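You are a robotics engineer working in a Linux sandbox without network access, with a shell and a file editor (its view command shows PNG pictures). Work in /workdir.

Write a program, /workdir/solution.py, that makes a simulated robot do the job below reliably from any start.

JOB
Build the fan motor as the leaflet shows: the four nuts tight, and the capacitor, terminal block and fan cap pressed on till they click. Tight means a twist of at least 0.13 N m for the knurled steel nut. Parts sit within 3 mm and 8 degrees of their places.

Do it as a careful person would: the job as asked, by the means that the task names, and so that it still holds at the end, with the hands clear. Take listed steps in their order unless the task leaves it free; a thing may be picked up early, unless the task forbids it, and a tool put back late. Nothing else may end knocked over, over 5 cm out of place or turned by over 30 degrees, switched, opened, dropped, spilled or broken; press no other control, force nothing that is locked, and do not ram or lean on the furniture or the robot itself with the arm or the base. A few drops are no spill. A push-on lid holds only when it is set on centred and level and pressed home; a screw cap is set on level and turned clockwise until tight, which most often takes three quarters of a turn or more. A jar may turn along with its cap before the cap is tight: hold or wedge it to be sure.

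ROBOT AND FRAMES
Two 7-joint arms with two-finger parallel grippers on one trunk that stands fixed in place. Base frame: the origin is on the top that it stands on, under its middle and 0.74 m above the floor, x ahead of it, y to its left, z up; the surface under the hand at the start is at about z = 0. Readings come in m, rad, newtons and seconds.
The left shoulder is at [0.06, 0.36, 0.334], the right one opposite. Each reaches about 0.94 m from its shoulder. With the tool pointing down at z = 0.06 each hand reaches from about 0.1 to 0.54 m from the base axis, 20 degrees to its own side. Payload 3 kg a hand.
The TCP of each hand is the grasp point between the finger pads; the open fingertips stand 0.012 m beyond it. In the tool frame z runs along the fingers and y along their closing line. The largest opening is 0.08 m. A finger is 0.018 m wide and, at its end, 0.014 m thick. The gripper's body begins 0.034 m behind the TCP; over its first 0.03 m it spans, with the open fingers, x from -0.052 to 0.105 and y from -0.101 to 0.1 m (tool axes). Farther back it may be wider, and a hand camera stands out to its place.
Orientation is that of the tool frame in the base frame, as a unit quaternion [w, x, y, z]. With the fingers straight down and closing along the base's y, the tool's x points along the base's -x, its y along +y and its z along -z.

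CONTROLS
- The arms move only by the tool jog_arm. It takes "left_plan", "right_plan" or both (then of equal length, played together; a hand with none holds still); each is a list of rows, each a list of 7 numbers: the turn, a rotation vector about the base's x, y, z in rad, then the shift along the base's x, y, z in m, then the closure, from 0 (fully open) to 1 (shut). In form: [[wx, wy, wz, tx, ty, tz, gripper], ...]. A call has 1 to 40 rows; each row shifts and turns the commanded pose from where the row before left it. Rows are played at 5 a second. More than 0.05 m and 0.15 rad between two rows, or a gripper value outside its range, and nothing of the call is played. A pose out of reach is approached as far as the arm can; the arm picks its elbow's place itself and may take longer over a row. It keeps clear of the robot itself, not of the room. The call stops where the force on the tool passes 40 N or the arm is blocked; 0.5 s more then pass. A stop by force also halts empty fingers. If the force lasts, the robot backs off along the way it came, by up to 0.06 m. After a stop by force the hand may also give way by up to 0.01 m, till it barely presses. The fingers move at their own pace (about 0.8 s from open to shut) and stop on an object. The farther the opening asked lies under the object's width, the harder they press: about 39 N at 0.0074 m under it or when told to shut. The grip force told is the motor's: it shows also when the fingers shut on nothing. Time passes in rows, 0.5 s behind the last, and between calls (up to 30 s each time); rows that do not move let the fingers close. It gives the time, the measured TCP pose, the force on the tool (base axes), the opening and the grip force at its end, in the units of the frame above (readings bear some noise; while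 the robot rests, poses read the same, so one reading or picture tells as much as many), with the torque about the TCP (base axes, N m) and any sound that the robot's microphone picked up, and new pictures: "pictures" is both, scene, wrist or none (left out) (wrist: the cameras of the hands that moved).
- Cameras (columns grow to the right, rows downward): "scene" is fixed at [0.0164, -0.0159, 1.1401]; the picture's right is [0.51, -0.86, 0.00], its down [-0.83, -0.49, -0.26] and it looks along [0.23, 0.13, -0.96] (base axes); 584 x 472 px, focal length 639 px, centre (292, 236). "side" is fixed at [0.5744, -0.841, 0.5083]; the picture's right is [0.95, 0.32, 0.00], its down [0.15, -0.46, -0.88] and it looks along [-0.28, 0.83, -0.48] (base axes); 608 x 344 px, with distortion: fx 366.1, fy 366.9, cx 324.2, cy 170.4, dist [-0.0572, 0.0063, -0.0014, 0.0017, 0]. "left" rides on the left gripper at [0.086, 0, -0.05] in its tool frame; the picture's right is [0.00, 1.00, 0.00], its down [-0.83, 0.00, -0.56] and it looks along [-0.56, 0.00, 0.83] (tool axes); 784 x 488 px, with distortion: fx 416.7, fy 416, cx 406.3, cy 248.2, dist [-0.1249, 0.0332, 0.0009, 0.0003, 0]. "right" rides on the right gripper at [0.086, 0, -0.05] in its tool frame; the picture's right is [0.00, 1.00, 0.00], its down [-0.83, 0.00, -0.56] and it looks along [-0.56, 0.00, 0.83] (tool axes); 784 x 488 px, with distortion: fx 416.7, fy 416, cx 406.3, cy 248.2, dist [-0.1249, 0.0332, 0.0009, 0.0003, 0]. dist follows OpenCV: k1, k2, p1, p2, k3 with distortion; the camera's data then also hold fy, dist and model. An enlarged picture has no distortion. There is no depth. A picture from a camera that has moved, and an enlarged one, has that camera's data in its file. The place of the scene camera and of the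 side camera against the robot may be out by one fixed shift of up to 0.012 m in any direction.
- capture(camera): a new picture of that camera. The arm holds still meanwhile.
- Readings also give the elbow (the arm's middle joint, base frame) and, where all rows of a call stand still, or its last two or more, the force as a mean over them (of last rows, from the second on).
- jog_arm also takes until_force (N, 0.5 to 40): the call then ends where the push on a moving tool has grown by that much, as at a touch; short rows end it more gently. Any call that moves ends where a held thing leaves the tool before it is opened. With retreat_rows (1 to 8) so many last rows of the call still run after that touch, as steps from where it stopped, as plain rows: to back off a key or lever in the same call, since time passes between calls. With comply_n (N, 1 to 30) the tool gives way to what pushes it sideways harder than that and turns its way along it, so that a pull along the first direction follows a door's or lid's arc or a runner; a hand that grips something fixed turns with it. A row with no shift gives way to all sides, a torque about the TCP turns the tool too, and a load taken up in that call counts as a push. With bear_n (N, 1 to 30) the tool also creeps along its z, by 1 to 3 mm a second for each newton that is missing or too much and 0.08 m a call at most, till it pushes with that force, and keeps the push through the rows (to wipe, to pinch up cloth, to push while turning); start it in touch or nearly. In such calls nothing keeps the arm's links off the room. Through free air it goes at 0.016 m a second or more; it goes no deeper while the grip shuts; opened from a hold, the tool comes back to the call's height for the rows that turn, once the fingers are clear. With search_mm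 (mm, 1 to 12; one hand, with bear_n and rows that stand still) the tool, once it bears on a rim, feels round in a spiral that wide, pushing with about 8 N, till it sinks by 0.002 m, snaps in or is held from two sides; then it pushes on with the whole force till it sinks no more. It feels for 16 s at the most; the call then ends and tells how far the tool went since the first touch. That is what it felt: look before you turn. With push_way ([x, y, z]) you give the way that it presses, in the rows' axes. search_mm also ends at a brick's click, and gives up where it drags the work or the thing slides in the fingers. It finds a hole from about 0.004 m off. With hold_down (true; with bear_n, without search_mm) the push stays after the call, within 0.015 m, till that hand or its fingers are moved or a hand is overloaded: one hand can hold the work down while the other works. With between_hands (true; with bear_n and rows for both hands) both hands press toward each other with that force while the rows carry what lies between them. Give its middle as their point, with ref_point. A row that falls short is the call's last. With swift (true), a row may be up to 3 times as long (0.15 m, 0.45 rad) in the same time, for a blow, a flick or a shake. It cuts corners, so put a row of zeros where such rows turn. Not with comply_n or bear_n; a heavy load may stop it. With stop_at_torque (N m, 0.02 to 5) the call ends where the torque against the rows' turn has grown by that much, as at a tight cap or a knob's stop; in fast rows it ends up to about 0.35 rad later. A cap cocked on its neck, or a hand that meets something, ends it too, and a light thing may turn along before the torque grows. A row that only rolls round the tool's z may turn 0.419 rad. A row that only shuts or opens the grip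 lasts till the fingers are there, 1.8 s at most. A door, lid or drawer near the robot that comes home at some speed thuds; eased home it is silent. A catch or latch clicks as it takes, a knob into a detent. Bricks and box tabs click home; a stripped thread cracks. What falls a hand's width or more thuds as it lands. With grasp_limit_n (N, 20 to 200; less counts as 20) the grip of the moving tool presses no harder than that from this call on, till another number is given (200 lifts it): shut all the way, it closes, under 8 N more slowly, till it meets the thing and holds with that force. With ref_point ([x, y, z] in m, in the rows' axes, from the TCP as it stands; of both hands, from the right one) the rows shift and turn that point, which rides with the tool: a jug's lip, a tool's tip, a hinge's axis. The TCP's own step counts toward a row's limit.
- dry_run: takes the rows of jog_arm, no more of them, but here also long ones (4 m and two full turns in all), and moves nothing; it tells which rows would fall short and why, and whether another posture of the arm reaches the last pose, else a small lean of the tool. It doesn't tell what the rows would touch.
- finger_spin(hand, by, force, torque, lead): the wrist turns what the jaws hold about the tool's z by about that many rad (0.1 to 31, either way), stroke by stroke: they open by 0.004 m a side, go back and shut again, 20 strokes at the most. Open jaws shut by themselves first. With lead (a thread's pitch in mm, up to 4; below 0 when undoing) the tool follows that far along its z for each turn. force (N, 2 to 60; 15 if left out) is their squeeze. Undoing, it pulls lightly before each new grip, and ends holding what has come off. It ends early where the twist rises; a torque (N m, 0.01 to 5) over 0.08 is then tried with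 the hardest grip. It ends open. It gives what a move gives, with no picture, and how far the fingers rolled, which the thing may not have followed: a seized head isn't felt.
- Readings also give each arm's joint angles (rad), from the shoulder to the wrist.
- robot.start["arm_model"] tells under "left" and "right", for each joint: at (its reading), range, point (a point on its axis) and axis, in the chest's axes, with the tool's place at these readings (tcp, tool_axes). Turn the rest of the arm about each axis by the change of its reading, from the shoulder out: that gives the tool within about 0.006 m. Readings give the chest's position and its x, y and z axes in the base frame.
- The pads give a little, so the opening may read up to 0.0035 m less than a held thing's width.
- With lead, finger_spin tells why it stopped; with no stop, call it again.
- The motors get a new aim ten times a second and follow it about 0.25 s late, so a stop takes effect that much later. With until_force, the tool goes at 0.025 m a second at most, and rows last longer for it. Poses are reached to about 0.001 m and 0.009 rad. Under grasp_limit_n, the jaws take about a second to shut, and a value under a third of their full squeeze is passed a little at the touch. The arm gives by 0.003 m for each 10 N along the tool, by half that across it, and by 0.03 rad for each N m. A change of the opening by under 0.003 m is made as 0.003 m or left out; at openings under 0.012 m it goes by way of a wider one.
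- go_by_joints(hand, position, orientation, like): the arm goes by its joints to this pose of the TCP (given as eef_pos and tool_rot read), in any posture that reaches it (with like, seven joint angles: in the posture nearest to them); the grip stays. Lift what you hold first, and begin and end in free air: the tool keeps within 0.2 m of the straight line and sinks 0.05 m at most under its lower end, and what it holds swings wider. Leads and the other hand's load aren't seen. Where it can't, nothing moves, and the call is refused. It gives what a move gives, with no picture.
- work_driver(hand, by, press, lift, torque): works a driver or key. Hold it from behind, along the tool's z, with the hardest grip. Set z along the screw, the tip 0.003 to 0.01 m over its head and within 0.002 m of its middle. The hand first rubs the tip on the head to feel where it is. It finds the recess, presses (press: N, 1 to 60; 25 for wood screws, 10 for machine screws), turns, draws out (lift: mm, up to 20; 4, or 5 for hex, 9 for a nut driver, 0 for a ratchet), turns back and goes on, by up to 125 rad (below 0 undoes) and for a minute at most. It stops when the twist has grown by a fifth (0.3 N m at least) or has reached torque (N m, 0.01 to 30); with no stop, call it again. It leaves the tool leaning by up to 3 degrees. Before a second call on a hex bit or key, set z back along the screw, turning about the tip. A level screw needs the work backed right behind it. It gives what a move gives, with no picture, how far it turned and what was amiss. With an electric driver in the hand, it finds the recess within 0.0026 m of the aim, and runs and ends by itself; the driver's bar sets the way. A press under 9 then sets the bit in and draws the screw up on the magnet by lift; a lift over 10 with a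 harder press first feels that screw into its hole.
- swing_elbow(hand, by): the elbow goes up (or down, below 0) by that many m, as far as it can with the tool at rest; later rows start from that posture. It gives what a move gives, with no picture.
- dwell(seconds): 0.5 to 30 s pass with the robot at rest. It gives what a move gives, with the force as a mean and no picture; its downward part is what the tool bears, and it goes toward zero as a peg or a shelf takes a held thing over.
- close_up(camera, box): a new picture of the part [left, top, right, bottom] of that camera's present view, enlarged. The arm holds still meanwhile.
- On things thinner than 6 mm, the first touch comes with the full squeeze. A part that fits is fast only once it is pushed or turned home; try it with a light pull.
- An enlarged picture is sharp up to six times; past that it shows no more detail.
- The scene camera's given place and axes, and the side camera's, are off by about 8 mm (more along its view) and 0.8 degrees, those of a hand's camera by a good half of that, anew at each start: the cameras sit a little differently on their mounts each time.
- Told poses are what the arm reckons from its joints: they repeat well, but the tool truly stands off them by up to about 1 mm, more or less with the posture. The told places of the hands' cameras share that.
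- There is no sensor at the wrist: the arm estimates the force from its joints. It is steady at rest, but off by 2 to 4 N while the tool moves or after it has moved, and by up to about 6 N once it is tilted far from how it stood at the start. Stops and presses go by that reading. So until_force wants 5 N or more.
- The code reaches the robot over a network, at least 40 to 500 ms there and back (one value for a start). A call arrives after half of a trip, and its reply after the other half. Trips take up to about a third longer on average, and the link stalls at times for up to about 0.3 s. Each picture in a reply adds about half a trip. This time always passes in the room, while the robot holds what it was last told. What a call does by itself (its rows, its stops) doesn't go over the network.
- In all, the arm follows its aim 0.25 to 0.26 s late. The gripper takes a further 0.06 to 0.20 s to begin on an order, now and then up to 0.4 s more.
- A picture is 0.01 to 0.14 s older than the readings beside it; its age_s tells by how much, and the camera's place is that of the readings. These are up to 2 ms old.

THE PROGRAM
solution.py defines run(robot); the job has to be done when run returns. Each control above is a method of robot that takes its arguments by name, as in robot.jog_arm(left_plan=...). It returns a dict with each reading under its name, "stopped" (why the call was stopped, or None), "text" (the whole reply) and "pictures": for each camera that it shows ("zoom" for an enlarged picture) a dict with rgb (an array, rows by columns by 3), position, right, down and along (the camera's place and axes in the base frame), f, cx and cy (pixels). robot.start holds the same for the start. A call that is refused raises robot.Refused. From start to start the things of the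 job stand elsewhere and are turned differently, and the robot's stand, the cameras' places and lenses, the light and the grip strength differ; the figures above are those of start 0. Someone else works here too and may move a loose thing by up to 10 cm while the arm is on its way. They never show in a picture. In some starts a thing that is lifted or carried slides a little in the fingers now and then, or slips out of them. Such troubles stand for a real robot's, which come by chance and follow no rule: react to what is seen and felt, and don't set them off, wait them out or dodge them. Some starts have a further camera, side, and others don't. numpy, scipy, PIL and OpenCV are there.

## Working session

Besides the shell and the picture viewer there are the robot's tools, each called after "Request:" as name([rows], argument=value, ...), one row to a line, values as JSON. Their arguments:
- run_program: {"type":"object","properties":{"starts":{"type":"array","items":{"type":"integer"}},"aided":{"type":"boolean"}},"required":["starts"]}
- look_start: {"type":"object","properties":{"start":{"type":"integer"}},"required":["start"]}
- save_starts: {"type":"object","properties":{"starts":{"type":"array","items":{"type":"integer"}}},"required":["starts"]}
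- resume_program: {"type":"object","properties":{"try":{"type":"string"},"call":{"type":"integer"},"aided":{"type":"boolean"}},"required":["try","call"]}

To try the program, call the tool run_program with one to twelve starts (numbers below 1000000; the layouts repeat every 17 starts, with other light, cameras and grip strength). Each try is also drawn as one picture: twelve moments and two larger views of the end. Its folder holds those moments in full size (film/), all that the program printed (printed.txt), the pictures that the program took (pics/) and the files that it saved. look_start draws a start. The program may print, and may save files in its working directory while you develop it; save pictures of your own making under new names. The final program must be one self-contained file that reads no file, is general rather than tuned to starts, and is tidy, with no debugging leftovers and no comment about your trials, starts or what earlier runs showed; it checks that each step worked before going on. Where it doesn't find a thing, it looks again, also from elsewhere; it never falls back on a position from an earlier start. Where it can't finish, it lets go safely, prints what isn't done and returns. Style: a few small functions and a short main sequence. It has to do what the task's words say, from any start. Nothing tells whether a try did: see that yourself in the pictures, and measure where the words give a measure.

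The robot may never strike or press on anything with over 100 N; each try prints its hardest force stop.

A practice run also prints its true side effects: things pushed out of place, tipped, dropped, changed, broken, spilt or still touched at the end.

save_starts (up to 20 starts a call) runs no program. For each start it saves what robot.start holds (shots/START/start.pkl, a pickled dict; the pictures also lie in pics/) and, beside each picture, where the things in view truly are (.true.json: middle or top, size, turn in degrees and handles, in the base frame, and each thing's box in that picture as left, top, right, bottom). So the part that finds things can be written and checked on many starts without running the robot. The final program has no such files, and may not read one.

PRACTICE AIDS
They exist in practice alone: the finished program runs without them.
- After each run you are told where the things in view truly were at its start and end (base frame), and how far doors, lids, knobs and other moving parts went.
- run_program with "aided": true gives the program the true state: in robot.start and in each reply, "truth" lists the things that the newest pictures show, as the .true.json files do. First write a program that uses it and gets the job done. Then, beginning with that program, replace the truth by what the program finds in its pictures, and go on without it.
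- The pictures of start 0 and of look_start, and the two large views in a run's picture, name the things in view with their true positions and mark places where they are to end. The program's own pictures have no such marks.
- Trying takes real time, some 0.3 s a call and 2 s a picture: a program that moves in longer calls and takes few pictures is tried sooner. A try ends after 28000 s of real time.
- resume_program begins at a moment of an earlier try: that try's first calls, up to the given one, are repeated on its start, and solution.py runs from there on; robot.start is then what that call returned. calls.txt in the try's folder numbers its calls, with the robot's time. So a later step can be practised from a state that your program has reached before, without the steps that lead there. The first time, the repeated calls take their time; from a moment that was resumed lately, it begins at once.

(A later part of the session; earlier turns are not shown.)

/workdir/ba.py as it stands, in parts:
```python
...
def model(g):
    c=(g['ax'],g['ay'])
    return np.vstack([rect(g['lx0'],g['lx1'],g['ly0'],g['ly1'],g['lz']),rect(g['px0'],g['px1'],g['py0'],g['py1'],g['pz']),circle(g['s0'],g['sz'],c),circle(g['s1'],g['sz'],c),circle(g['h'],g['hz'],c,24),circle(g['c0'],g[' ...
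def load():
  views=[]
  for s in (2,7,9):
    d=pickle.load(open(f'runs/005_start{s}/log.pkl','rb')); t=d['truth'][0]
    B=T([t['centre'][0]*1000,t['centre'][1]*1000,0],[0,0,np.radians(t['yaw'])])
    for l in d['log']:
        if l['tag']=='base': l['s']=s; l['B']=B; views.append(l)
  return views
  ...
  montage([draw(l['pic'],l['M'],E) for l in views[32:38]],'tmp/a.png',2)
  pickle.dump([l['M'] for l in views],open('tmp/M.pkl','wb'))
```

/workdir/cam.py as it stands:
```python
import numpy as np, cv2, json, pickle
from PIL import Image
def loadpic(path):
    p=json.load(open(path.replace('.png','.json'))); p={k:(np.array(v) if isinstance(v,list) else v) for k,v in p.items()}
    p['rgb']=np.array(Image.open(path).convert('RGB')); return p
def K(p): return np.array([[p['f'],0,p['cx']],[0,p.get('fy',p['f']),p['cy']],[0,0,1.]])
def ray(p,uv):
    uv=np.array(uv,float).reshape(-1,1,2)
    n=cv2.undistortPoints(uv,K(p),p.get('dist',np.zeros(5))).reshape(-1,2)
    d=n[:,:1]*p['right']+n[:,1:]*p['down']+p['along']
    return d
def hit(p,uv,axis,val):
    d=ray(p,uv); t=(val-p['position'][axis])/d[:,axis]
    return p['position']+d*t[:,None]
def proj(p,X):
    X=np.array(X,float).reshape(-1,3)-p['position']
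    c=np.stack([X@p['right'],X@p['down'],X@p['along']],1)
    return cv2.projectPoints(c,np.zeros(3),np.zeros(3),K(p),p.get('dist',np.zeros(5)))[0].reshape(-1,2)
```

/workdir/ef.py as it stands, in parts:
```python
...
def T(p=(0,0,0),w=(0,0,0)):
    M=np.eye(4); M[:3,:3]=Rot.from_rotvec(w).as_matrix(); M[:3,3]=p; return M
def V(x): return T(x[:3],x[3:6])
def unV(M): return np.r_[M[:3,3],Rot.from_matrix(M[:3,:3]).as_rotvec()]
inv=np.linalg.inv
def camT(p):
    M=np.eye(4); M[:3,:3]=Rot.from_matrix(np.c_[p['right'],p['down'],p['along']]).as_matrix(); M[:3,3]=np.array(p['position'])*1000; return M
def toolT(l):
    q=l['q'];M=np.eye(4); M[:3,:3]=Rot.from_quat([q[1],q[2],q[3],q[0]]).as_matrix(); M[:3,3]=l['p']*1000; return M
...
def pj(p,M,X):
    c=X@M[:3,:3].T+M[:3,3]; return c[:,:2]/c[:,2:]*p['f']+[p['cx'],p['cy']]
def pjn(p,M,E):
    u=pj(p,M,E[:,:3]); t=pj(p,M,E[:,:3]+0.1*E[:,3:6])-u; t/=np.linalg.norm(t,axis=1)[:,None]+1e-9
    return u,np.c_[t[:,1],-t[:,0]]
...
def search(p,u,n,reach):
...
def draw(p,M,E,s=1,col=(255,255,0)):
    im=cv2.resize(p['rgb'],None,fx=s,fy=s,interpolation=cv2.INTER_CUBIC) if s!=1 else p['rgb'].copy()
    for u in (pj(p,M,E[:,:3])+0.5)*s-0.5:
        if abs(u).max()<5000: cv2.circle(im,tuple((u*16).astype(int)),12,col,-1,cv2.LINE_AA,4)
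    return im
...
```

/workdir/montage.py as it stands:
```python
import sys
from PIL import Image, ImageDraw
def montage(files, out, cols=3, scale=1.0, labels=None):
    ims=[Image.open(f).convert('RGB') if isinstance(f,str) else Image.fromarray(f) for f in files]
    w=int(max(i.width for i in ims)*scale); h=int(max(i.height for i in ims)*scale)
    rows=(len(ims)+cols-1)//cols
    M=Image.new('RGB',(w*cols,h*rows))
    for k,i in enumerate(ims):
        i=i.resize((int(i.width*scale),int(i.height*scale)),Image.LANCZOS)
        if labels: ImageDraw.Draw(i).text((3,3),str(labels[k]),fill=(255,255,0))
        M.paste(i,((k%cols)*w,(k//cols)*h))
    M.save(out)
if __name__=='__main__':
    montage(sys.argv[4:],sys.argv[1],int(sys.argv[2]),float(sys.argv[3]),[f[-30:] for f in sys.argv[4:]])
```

View /workdir/tmp/a.png

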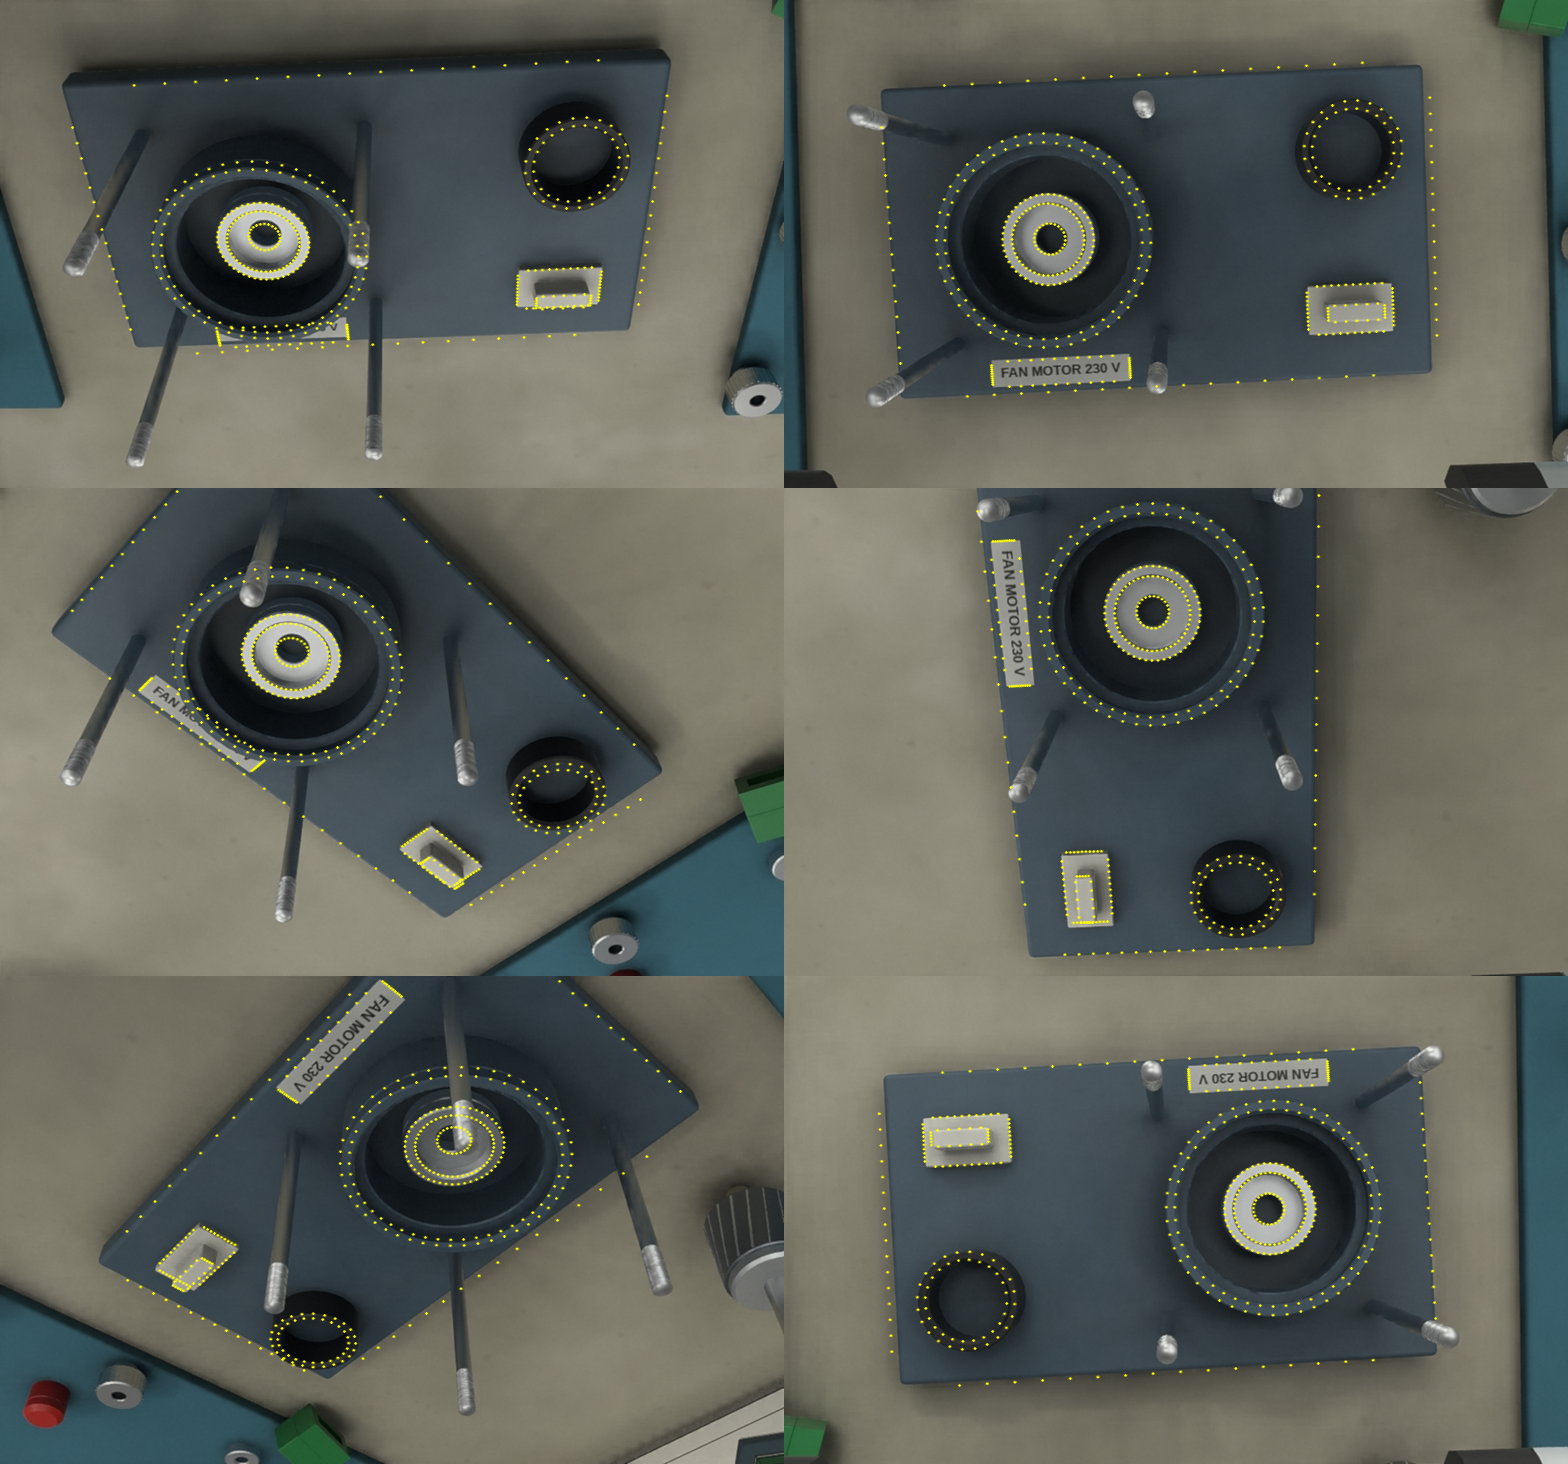

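```bash
cd /workdir; cat > ba2.py <<'E'
from ba import *
import ba, scipy.sparse as sp
views=load(); Ms=pickle.load(open('tmp/M.pkl','rb'))
g=dict(G)
for k in ('lx0','lx1','px0','px1','ax','rx','kx0','kx1'): g[k]+=1.5
g.update(c0=32.5,c1=30,cz=25,rz=20)
keys=list(g); SC=np.array([1,1,1,.01,.01,.01])
for l,M in zip(views,Ms): l['M']=M@T([-1.5,0,0])
# stage 1: free per-view poses, weak ties to told camera poses via mounts
grp=sorted({(l['s'],l['hand']) for l in views}); sts=[2,7,9]
x=np.r_[[g[k] for k in keys],np.zeros(6*len(grp)+6*len(sts)+6*len(views))]; ng=len(keys)
def parts(x): return dict(zip(keys,x[:ng])),x[ng:ng+36].reshape(-1,6),x[ng+36:ng+54].reshape(-1,6),x[ng+54:].reshape(-1,6)
def tie(l,M,mo,bs):
    C=camT(l['pic'])@V(mo[grp.index((l['s'],l['hand']))]*SC); B=l['B']@V(bs[sts.index(l['s'])]*SC)
    return unV(inv(B)@C@M)
for reach in (6,5,4,3,2,2):
    E=model(parts(x)[0]); data=[]
    for l,v in zip(views,parts(x)[3]):
        u,n=pjn(l['pic'],l['M']@V(v*SC),E); tg,w=search(l['pic'],u,n,reach); data.append((tg,n,w))
    def f(x):
        g,mo,bs,vs=parts(x); E=model(g); r=[]
        for l,v,(tg,n,w) in zip(views,vs,data):
            M=l['M']@V(v*SC); e=((pj(l['pic'],M,E[:,:3])-tg)*n).sum(1)*w; c=reach/5
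            r+=[np.sign(e)*c*np.sqrt(np.log1p((e/c)**2)),tie(l,M,mo,bs)*[1,1,1,300,300,300]]
        return np.concatenate(r+[bs[:,2:5].ravel()*[1,10,10]*1 if 0 else (bs[:,2:5]*[1,10,10]).ravel(),[(g['lz']-8.3)*100]])
    m=len(E)+6; S=sp.lil_matrix((m*len(views)+10,len(x))); S[:,:ng]=1; S[-10:,ng+36:ng+54]=1
    for i,l in enumerate(views):
        S[i*m:(i+1)*m,ng+54+6*i:ng+60+6*i]=1; a=grp.index((l['s'],l['hand'])); b=sts.index(l['s'])
        S[(i+1)*m-6:(i+1)*m,ng+6*a:ng+6*a+6]=1; S[(i+1)*m-6:(i+1)*m,ng+36+6*b:ng+42+6*b]=1
    from scipy.optimize._numdiff import approx_derivative, group_columns
    gr=group_columns(S)
    for it in range(4):
        J=approx_derivative(f,x,method='2-point',abs_step=1e-4,sparsity=(S,gr)); r=f(x)
        x=x-np.linalg.solve((J.T@J).toarray()+1e-3*np.eye(len(x)),J.T@r)
    print(reach,(f(x)**2).sum())
g,mo,bs,vs=parts(x); print({k:round(float(v),2) for k,v in g.items()}); print(mo);print(bs)
for l,v in zip(views,vs):
    l['M']=l['M']@V(v*SC); e=tie(l,l['M'],mo,bs); print(l['s'],l['hand'],e[:3],e[3:]*1000)
pickle.dump(([l['M'] for l in views],g,mo,bs),open('tmp/M2.pkl','wb'))
montage([draw(l['pic'],l['M'],model(g)) for l in views[36:40]],'tmp/a.png',2)
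E
time python3 ba2.py
```

```text
6 13506.295118706537
5 7536.379871183892
4 4254.332535970121
3 2186.510570298636
2 1097.7055116535062
2 995.2976253328327
{'lx0': -57.83, 'lx1': -11.92, 'ly0': -48.82, 'ly1': -39.74, 'lz': 8.3, 'px0': 47.74, 'px1': 75.62, 'py0': -35.88, 'py1': -19.92, 'pz': 10.91, 'ax': -34.88, 'ay': 0.02, 's0': 14.52, 's1': 11.83, 'sz': 17.98, 'h': 5.04, 'hz': 12.89, 'c0': 32.63, 'c1': 29.04, 'cz': 27.97, 'rx': 61.7, 'ry': 23.92, 'r0': 15.88, 'r1': 13.57, 'rz': 19.62, 'X': 89.35, 'Y': 51.52, 'Z': 7.03, 'kx0': 52.95, 'kx1': 70.33, 'ky0': -30.82, 'ky1': -25.2, 'kz': 18.12}
[[ 1.66 -0.03 10.27  0.42 -0.33  0.17]
 [-1.67  0.02  7.65 -0.28  0.05 -0.3 ]
 [ 1.73  2.19 -0.62 -1.52  0.11 -0.54]
 [-2.8  -0.24  3.8   0.54 -0.29  0.57]
 [ 4.54  0.51  3.12 -0.71  0.62  0.9 ]
 [ 0.66 -0.78  7.5   0.32  0.    0.04]]
[[ 0.81  0.45  1.52  0.04 -0.07 -0.3 ]
 [ 0.24  0.68  1.67  0.06 -0.01  0.44]
 [ 0.18 -0.24  1.68 -0.06 -0.07  0.65]]
2 left [-0.25 -0.29 -0.01] [ 1.08  0.   -0.05]
2 left [-0.05  0.51 -0.15] [0.93 0.82 0.55]
2 left [-0.09 -0.5  -0.1 ] [-0.15 -0.19 -0.23]
2 left [-0.38  0.09  0.21] [ 0.17  0.25 -0.47]
2 left [0.02 0.4  0.61] [-0.07  0.61  0.17]
2 left [-0.19 -0.55  0.06] [2.52 0.06 0.14]
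2 left [-0.2   0.22  0.11] [-0.48  0.32  0.21]
2 left [-0.05  0.12 -0.03] [0.03 0.05 0.29]
2 right [ 0.19 -0.47  0.23] [-1.12 -1.14 -0.72]
2 right [0.32 0.75 0.  ] [-0.16 -1.8  -0.43]
2 right [-0.08 -0.24  0.16] [ 0.94 -1.71 -0.43]
2 right [ 0.34 -0.04 -0.07] [-0.59 -1.    0.3 ]
2 right [-0.21  0.37 -0.22] [ 0.25 -0.27  0.67]
2 right [-0.04 -0.55  0.16] [ 1.34 -0.51  0.09]
2 right [0.23 0.29 0.17] [-0.19 -2.25 -0.05]
2 right [ 0.43 -0.11  0.4 ] [-0.52 -0.6  -0.05]
7 left [-0.36 -0.19 -0.09] [ 0.79 -0.04 -0.54]
7 left [-0.65  0.34 -0.08] [ 0.69 -0.02  0.73]
7 left [-0.14 -0.48  0.26] [-0.49 -0.96  0.08]
7 left [-0.26 -0.04  0.02] [0.35 0.01 0.5 ]
7 left [-0.16  0.26  0.21] [-0.51 -0.15 -0.33]
7 left [-0.24 -0.66 -0.03] [ 1.77 -0.19 -0.28]
7 left [-0.56  0.32  0.33] [-0.19  0.21 -0.27]
7 left [-0.51 -0.07 -0.03] [-0.66 -1.05  0.19]
7 right [ 0.42 -0.6   0.24] [ 0.58  0.11 -0.8 ]
7 right [0.4  0.95 0.03] [0.5  0.21 0.19]
7 right [ 0.28 -0.3   0.  ] [ 1.64 -0.92 -0.37]
7 right [ 0.72  0.05 -0.04] [-0.17 -0.25  0.56]
7 right [-0.36  0.43  0.36] [ 0.99  1.24 -0.17]
7 right [ 0.68 -0.6  -0.01] [1.31 0.02 0.04]
7 right [0.28 0.43 0.22] [ 0.2  -0.24 -0.02]
7 right [0.45 0.16 0.28] [0.4  1.21 0.5 ]
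9 left [ 0.01 -0.12  0.14] [ 1.11 -2.18  0.33]
9 left [-0.72  0.8  -0.05] [-0.76 -0.17  0.44]
9 left [-0.01 -0.03  0.6 ] [-0.22 -1.68 -0.01]
9 left [-0.54 -0.15  0.36] [-0.68 -0.65  0.46]
9 left [0.29 0.39 0.3 ] [-1.47 -1.22 -1.11]
9 left [-0.53 -0.38 -0.12] [ 1.25 -0.61  0.18]
9 left [-0.39  0.52 -0.32] [-1.56  0.43  0.11]
9 left [-0.16  0.3  -0.13] [-1.02 -1.28 -0.15]
9 right [ 0.01 -0.48  0.47] [ 0.11  0.78 -1.02]
9 right [0.74 0.3  0.25] [-1.46 -0.35  0.27]
9 right [ 0.15 -0.4  -0.  ] [ 0.16 -0.58 -0.12]
9 right [ 0.39 -0.23 -0.05] [-1.05 -0.31  0.19]
9 right [-0.34  0.59  0.2 ] [-0.1   0.26  0.21]
9 right [ 0.4  -0.93 -0.23] [ 1.45 -0.25 -0.26]
9 right [ 0.37  0.08 -0.06] [-1.63 -0.26 -0.29]
9 right [ 0.33 -0.26  0.32] [-0.83  0.46  0.76]
real	0m20.106s
user	0m19.760s
sys	0m0.478s
```

```bash
cd /workdir; cat > ba3.py <<'E'
from ba import *
views=load(); Ms,g,_,_=pickle.load(open('tmp/M2.pkl','rb'))
SC=np.array([1,1,1,.01,.01,.01])
M0=np.eye(4); M0[:3,:3]=Rot.from_matrix(np.array([[0,1,0],[-0.827,0,-0.562],[-0.562,0,0.827]]).T).as_matrix(); M0[:3,3]=[86,0,-50]
for mode in ('cam','tool'):
 for scale in (0,1):
  print(mode,scale); al=[]
  for s in (2,7,9):
    for h in ('left','right'):
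        vs=[(l,M) for l,M in zip(views,Ms) if l['s']==s and l['hand']==h]
        def f(x):
            r=[]
            for l,M in vs:
                M=M.copy(); M[:3,3]*=1+x[12]*.01*scale
                C=camT(l['pic']) if mode=='cam' else toolT(l)@M0
                r.append(unV(inv(l['B']@V(x[6:12]*SC))@C@V(x[:6]*SC)@M)*[1,1,1,200,200,200])
            return np.ravel(r)
        x=least_squares(f,np.zeros(13)).x; r=f(x).reshape(-1,6); al.append(r); print(s,h[0],x,r.std(0))
  if scale: print(np.mean(al[::2],0),np.mean(al[1::2],0),sep='\n')
E
python3 ba3.py
```

```text
cam 0
2 l [ 1.56  0.48  8.96  0.41 -0.28  0.09  0.6   0.44  2.98  0.09 -0.04 -0.21  0.  ] [0.12 0.13 0.22 0.18 0.05 0.06]
2 r [-1.56  0.68  6.15 -0.25 -0.   -0.2   1.02  0.45  3.18  0.03 -0.19 -0.42  0.  ] [0.16 0.11 0.2  0.14 0.12 0.09]
7 l [ 1.75  2.59 -1.99 -1.53  0.11 -0.53 -0.2   0.57  3.13  0.09 -0.04  0.43  0.  ] [0.12 0.1  0.14 0.16 0.09 0.08]
7 r [-2.82  0.52  1.71  0.53 -0.3   0.55  0.7   0.74  3.97  0.14  0.01  0.45  0.  ] [0.12 0.12 0.15 0.12 0.12 0.09]
9 l [ 4.56  1.02  1.64 -0.73  0.64  0.81 -0.16 -0.07  3.32 -0.11 -0.17  0.73  0.  ] [0.23 0.12 0.29 0.2  0.13 0.1 ]
9 r [ 0.72 -0.13  5.78  0.32 -0.02  0.11  0.51 -0.43  3.57 -0.11 -0.07  0.57  0.  ] [0.21 0.14 0.23 0.19 0.09 0.1 ]
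cam 1
2 l [ 1.57  0.55  6.19  0.41 -0.28  0.09  0.61  0.44  2.98  0.09 -0.04 -0.21  1.03] [0.12 0.13 0.18 0.18 0.05 0.06]
2 r [-1.56  0.67  6.34 -0.25 -0.   -0.2   1.02  0.45  3.18  0.03 -0.19 -0.42 -0.07] [0.16 0.11 0.2  0.14 0.12 0.09]
7 l [ 1.78  2.66 -4.52 -1.53  0.11 -0.53 -0.2   0.55  3.17  0.09 -0.04  0.43  0.89] [0.11 0.06 0.1  0.16 0.09 0.08]
7 r [-2.84  0.57 -0.18  0.53 -0.3   0.55  0.7   0.75  3.97  0.14  0.01  0.45  0.69] [0.12 0.12 0.12 0.12 0.12 0.09]
9 l [ 4.61  1.09 -0.94 -0.73  0.64  0.81 -0.15 -0.06  3.29 -0.11 -0.17  0.73  0.95] [0.24 0.11 0.26 0.2  0.13 0.1 ]
9 r [ 0.72 -0.11  4.99  0.32 -0.02  0.11  0.51 -0.42  3.57 -0.11 -0.07  0.57  0.29] [0.21 0.14 0.22 0.19 0.09 0.1 ]
[[ 0.12  0.01 -0.11  0.15 -0.06 -0.02]
 [-0.09  0.04 -0.01  0.01  0.07  0.1 ]
 [-0.01 -0.09  0.09 -0.11 -0.12 -0.02]
 [ 0.03 -0.    0.16 -0.02  0.02  0.03]
 [ 0.01 -0.02  0.07 -0.16 -0.03 -0.1 ]
 [-0.08  0.03  0.02  0.38  0.07 -0.01]
 [-0.08 -0.01 -0.12 -0.14  0.11 -0.  ]
 [ 0.1   0.04 -0.09 -0.11 -0.06  0.02]]
[[-0.18 -0.06  0.19 -0.04  0.04 -0.16]
 [ 0.19  0.09  0.   -0.09 -0.01  0.02]
 [ 0.08  0.04 -0.08  0.16 -0.16 -0.06]
 [-0.01 -0.02 -0.11 -0.12 -0.04  0.08]
 [-0.11  0.08 -0.12  0.04  0.17  0.06]
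 [-0.01  0.05 -0.15  0.26 -0.03  0.01]
 [-0.   -0.11 -0.01 -0.13 -0.1  -0.02]
 [ 0.05 -0.07  0.28 -0.09  0.13  0.09]]
tool 0
2 l [ 1.43  0.74  7.76  0.36 -0.29  0.08 -0.02 -0.12  4.69  0.01  0.03 -0.07  0.  ] [0.11 0.23 0.18 0.3  0.15 0.15]
2 r [-1.76  1.05  5.1  -0.26  0.13 -0.39  0.78  0.31  4.24 -0.06 -0.08 -0.17  0.  ] [0.24 0.18 0.1  0.19 0.26 0.14]
7 l [ 1.85  2.86 -3.18 -1.56  0.07 -0.46  0.07  0.43  4.95  0.06 -0.02  0.42  0.  ] [0.42 0.37 0.13 0.41 0.24 0.3 ]
7 r [-3.17  1.09  0.63  0.57 -0.09  0.17  0.46  0.46  5.12  0.09  0.13  0.73  0.  ] [0.39 0.42 0.45 0.56 0.27 0.38]
9 l [ 4.74  1.31  0.78 -0.76  0.56  1.01 -0.14  0.55  4.51  0.07  0.01  0.56  0.  ] [0.25 0.23 0.1  0.23 0.18 0.28]
9 r [ 0.49  0.22  4.79  0.3   0.06 -0.07  0.29  0.04  4.56  0.08  0.04  0.71  0.  ] [0.26 0.15 0.11 0.22 0.18 0.17]
tool 1
2 l [ 1.44  0.81  5.32  0.36 -0.29  0.08 -0.02 -0.11  4.69  0.01  0.03 -0.07  0.91] [0.11 0.23 0.15 0.3  0.15 0.15]
2 r [-1.76  1.06  4.87 -0.26  0.13 -0.39  0.78  0.31  4.24 -0.06 -0.08 -0.17  0.08] [0.24 0.18 0.1  0.19 0.26 0.14]
7 l [ 1.84  2.81 -1.5  -1.56  0.07 -0.46  0.08  0.44  4.92  0.06 -0.02  0.42 -0.59] [0.41 0.35 0.17 0.41 0.24 0.3 ]
7 r [-3.21  1.17 -2.45  0.57 -0.09  0.17  0.45  0.47  5.12  0.09  0.13  0.73  1.12] [0.38 0.41 0.44 0.56 0.27 0.38]
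9 l [ 4.76  1.33 -0.32 -0.76  0.56  1.01 -0.14  0.55  4.5   0.07  0.01  0.56  0.41] [0.25 0.23 0.1  0.23 0.18 0.28]
9 r [ 0.49  0.24  3.98  0.3   0.06 -0.07  0.29  0.04  4.56  0.08  0.04  0.71  0.3 ] [0.25 0.15 0.11 0.22 0.18 0.17]
[[-0.18 -0.21  0.13 -0.12  0.15 -0.35]
 [ 0.19  0.33  0.05  0.52 -0.05  0.17]
 [ 0.1  -0.13 -0.01 -0.27 -0.27 -0.  ]
 [ 0.05 -0.25 -0.07 -0.15  0.11 -0.02]
 [-0.32  0.01 -0.02 -0.03 -0.03  0.23]
 [-0.05  0.32 -0.18  0.19  0.03 -0.02]
 [-0.05  0.14 -0.    0.23  0.02  0.04]
 [ 0.26 -0.2   0.11 -0.37  0.04 -0.05]]
[[ 0.27 -0.17  0.34 -0.48 -0.15  0.09]
 [ 0.05  0.2   0.06  0.5   0.01  0.09]
 [-0.13 -0.18  0.05 -0.11 -0.01 -0.18]
 [-0.16  0.31 -0.   -0.01 -0.12 -0.16]
 [ 0.28 -0.11 -0.38 -0.01 -0.04 -0.05]
 [-0.11  0.12 -0.09  0.18  0.15  0.36]
 [-0.05  0.11  0.06  0.28  0.01 -0.06]
 [-0.15 -0.27 -0.04 -0.36  0.16 -0.09]]
```

```bash
cd /workdir
cat > kin.py <<'E'
import numpy as np
from scipy.spatial.transform import Rotation
SHOULDER={'left':np.array([60,360,334.]),'right':np.array([60,-360,334.])}
SENSE={'left':np.array([-1,1,-1,1,-1,1,-1]),'right':np.ones(7)}
LIMITS=np.array([[-2.862,2.862],[-1.728,1.728],[-2.862,2.862],[0.105,3.037],[-2.862,2.862],[-0.576,3.124],[-3.648,2.077]])
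LINKS=np.array([[0,0,0],[0,0,0],[0,0,316],[82.5,0,0],[-82.5,0,384],[0,0,0],[-88,0,207]])
def turns(axis,a):
    return Rotation.from_rotvec(np.multiply.outer(np.ravel(a),np.eye(3)[axis])).as_matrix().reshape(np.shape(a)+(3,3))
def frames(hand,q):
    q=np.atleast_2d(q)*SENSE[hand]; R=np.tile(np.eye(3),(len(q),1,1)); p=np.tile(SHOULDER[hand],(len(q),1)); out=[]
    for i in range(7):
        p=p+R@LINKS[i]; R=R@turns(1 if i%2 else 2,q[:,i]); out.append((p,R))
    return out
if __name__=='__main__':
    import pickle
    np.set_printoptions(precision=3,suppress=True,linewidth=160)
    for s in (0,4,16):
      d=pickle.load(open(f'shots/{s}/start.pkl','rb'))
      for h in ('left','right'):
        m=d['arm_model'][h]; p,R=frames(h,m['at'])[-1]; print(p[0]-np.array(m['tcp'])*1000-[0,0,334],p[0]-np.array(d[h+'_eef_pos'])*1000,(R[0].T@np.array(m['tool_axes']).T).ravel(), np.array(m['at'])-d[h+'_joint angles'])
E
python3 kin.py
```

```text
[ 0.022 -0.009 -0.05 ] [-0.078  0.091  0.25 ] [ 1. -0.  0.  0.  1.  0. -0. -0.  1.] [-0.001  0.001  0.     0.001 -0.    -0.001 -0.001]
[-0.046  0.074 -0.003] [-0.046  0.074 -0.003] [ 1.  0.  0. -0.  1. -0. -0.  0.  1.] [ 0.001 -0.001 -0.    -0.     0.     0.     0.   ]
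[-0.011  0.029 -0.035] [-0.111  0.029 -0.035] [ 1. -0.  0.  0.  1.  0. -0. -0.  1.] [-0.    -0.001 -0.001 -0.    -0.    -0.     0.   ]
[ 0.015 -0.042  0.006] [-0.185  0.058 -0.094] [ 1.  0. -0. -0.  1. -0.  0.  0.  1.] [-0.    -0.    -0.001 -0.    -0.     0.     0.001]
[ 0.035 -0.028 -0.012] [-0.065 -0.228  0.188] [ 1. -0.  0.  0.  1.  0. -0. -0.  1.] [-0.001 -0.001  0.     0.001  0.    -0.001 -0.   ]
[-0.084  0.087 -0.024] [ 0.016  0.187 -0.024] [ 1. -0. -0.  0.  1.  0.  0. -0.  1.] [ 0.    -0.001  0.     0.001  0.001  0.     0.   ]
```

```bash
cd /workdir; python3 - <<'E'
from cam import *
np.set_printoptions(precision=3,suppress=True,linewidth=160)
from montage import montage
p=loadpic('shots/7/pics/000_scene.png')
print('mast y=0',hit(p,[(165,222),(219,222),(165,197),(152,168),(231,175),(231,163),(186,160),(150,10),(166,10),(200,160)],1,0))
print('right base',hit(p,[(178,300),(70,230),(170,210),(80,60),(172,50)],1,-0.36))
p=loadpic('shots/3/pics/000_scene.png')
print('mast top',hit(p,[(326,762-472),(352,754-472)],2,0.10)); print('mast base',hit(p,[(325,800-472),(382,790-472)],2,0.04))
print('right base',hit(p,[(468,695-472),(510,768-472),(560,760-472),(480,650-472),(510,630-472)],2,0.0))
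p=loadpic('shots/6/pics/000_scene.png')
print('left base',hit(p,[(163,342),(152,442),(70,445),(135,305)],2,0.0)); print('shirt',hit(p,[(398,62),(440,97),(480,105),(520,92),(538,55)],2,0.03)); print('leaflet',hit(p,[(153,107),(387,106)],2,0))
p=loadpic('shots/6/pics/000_side.png'); print(p['position'])
d=pickle.load(open('shots/6/start.pkl','rb')); print(d['left_eef_pos'])
print('hand',hit(p,[(1038-608,378-344),(1052-608,391-344),(1050-608,365-344),(1064-608,380-344),(1146-608,394-344),(1163-608,397-344),(1168-608,368-344),(1105-608,404-344),(1131-608,405-344),(1113-608,433-344)],1,0.344)-d['left_eef_pos'])
ims=[cv2.resize(loadpic('shots/6/pics/000_side.png')['rgb'][0:110,410:590],None,fx=5,fy=5,interpolation=cv2.INTER_CUBIC),cv2.resize(loadpic('shots/12/pics/000_scene.png')['rgb'][0:110,290:470],None,fx=5,fy=5,interpolation=cv2.INTER_CUBIC)]
montage(ims,'tmp/a.png',2)
E
```

```text
mast y=0 [[-0.06   0.    -0.015]
 [ 0.055  0.    -0.005]
 [-0.056  0.     0.037]
 [-0.079  0.     0.093]
 [ 0.083  0.     0.09 ]
 [ 0.083  0.     0.113]
 [-0.007  0.     0.113]
 [-0.059  0.     0.379]
 [-0.028  0.     0.379]
 [ 0.022  0.     0.115]]
right base [[ 0.139 -0.36   0.006]
 [-0.015 -0.36   0.092]
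 [ 0.137 -0.36   0.133]
 [ 0.03  -0.36   0.316]
 [ 0.154 -0.36   0.329]]
mast top [[ 0.072  0.016  0.1  ]
 [ 0.065 -0.029  0.1  ]]
mast base [[ 0.015  0.043  0.04 ]
 [-0.014 -0.054  0.04 ]]
right base [[ 0.067 -0.281  0.   ]
 [-0.084 -0.286  0.   ]
 [-0.112 -0.374  0.   ]
 [ 0.132 -0.341  0.   ]
 [ 0.141 -0.41   0.   ]]
left base [[ 0.083  0.29   0.   ]
 [-0.079  0.312  0.   ]
 [-0.076  0.448  0.   ]
 [ 0.15   0.338  0.   ]]
shirt [[ 0.56  -0.153  0.03 ]
 [ 0.488 -0.223  0.03 ]
 [ 0.469 -0.293  0.03 ]
 [ 0.489 -0.368  0.03 ]
 [ 0.559 -0.41   0.03 ]]
leaflet [[ 0.513  0.301  0.   ]
 [ 0.489 -0.132  0.   ]]
[ 0.568 -0.711  0.364]
[0.5148, 0.344, 0.2986]
hand [[-0.176  0.     0.072]
 [-0.14   0.     0.042]
 [-0.149  0.     0.102]
 [-0.113  0.     0.068]
 [ 0.07   0.     0.04 ]
 [ 0.105  0.     0.034]
 [ 0.107  0.     0.095]
 [-0.014  0.     0.015]
 [ 0.042  0.     0.014]
 [ 0.011  0.    -0.051]]
```

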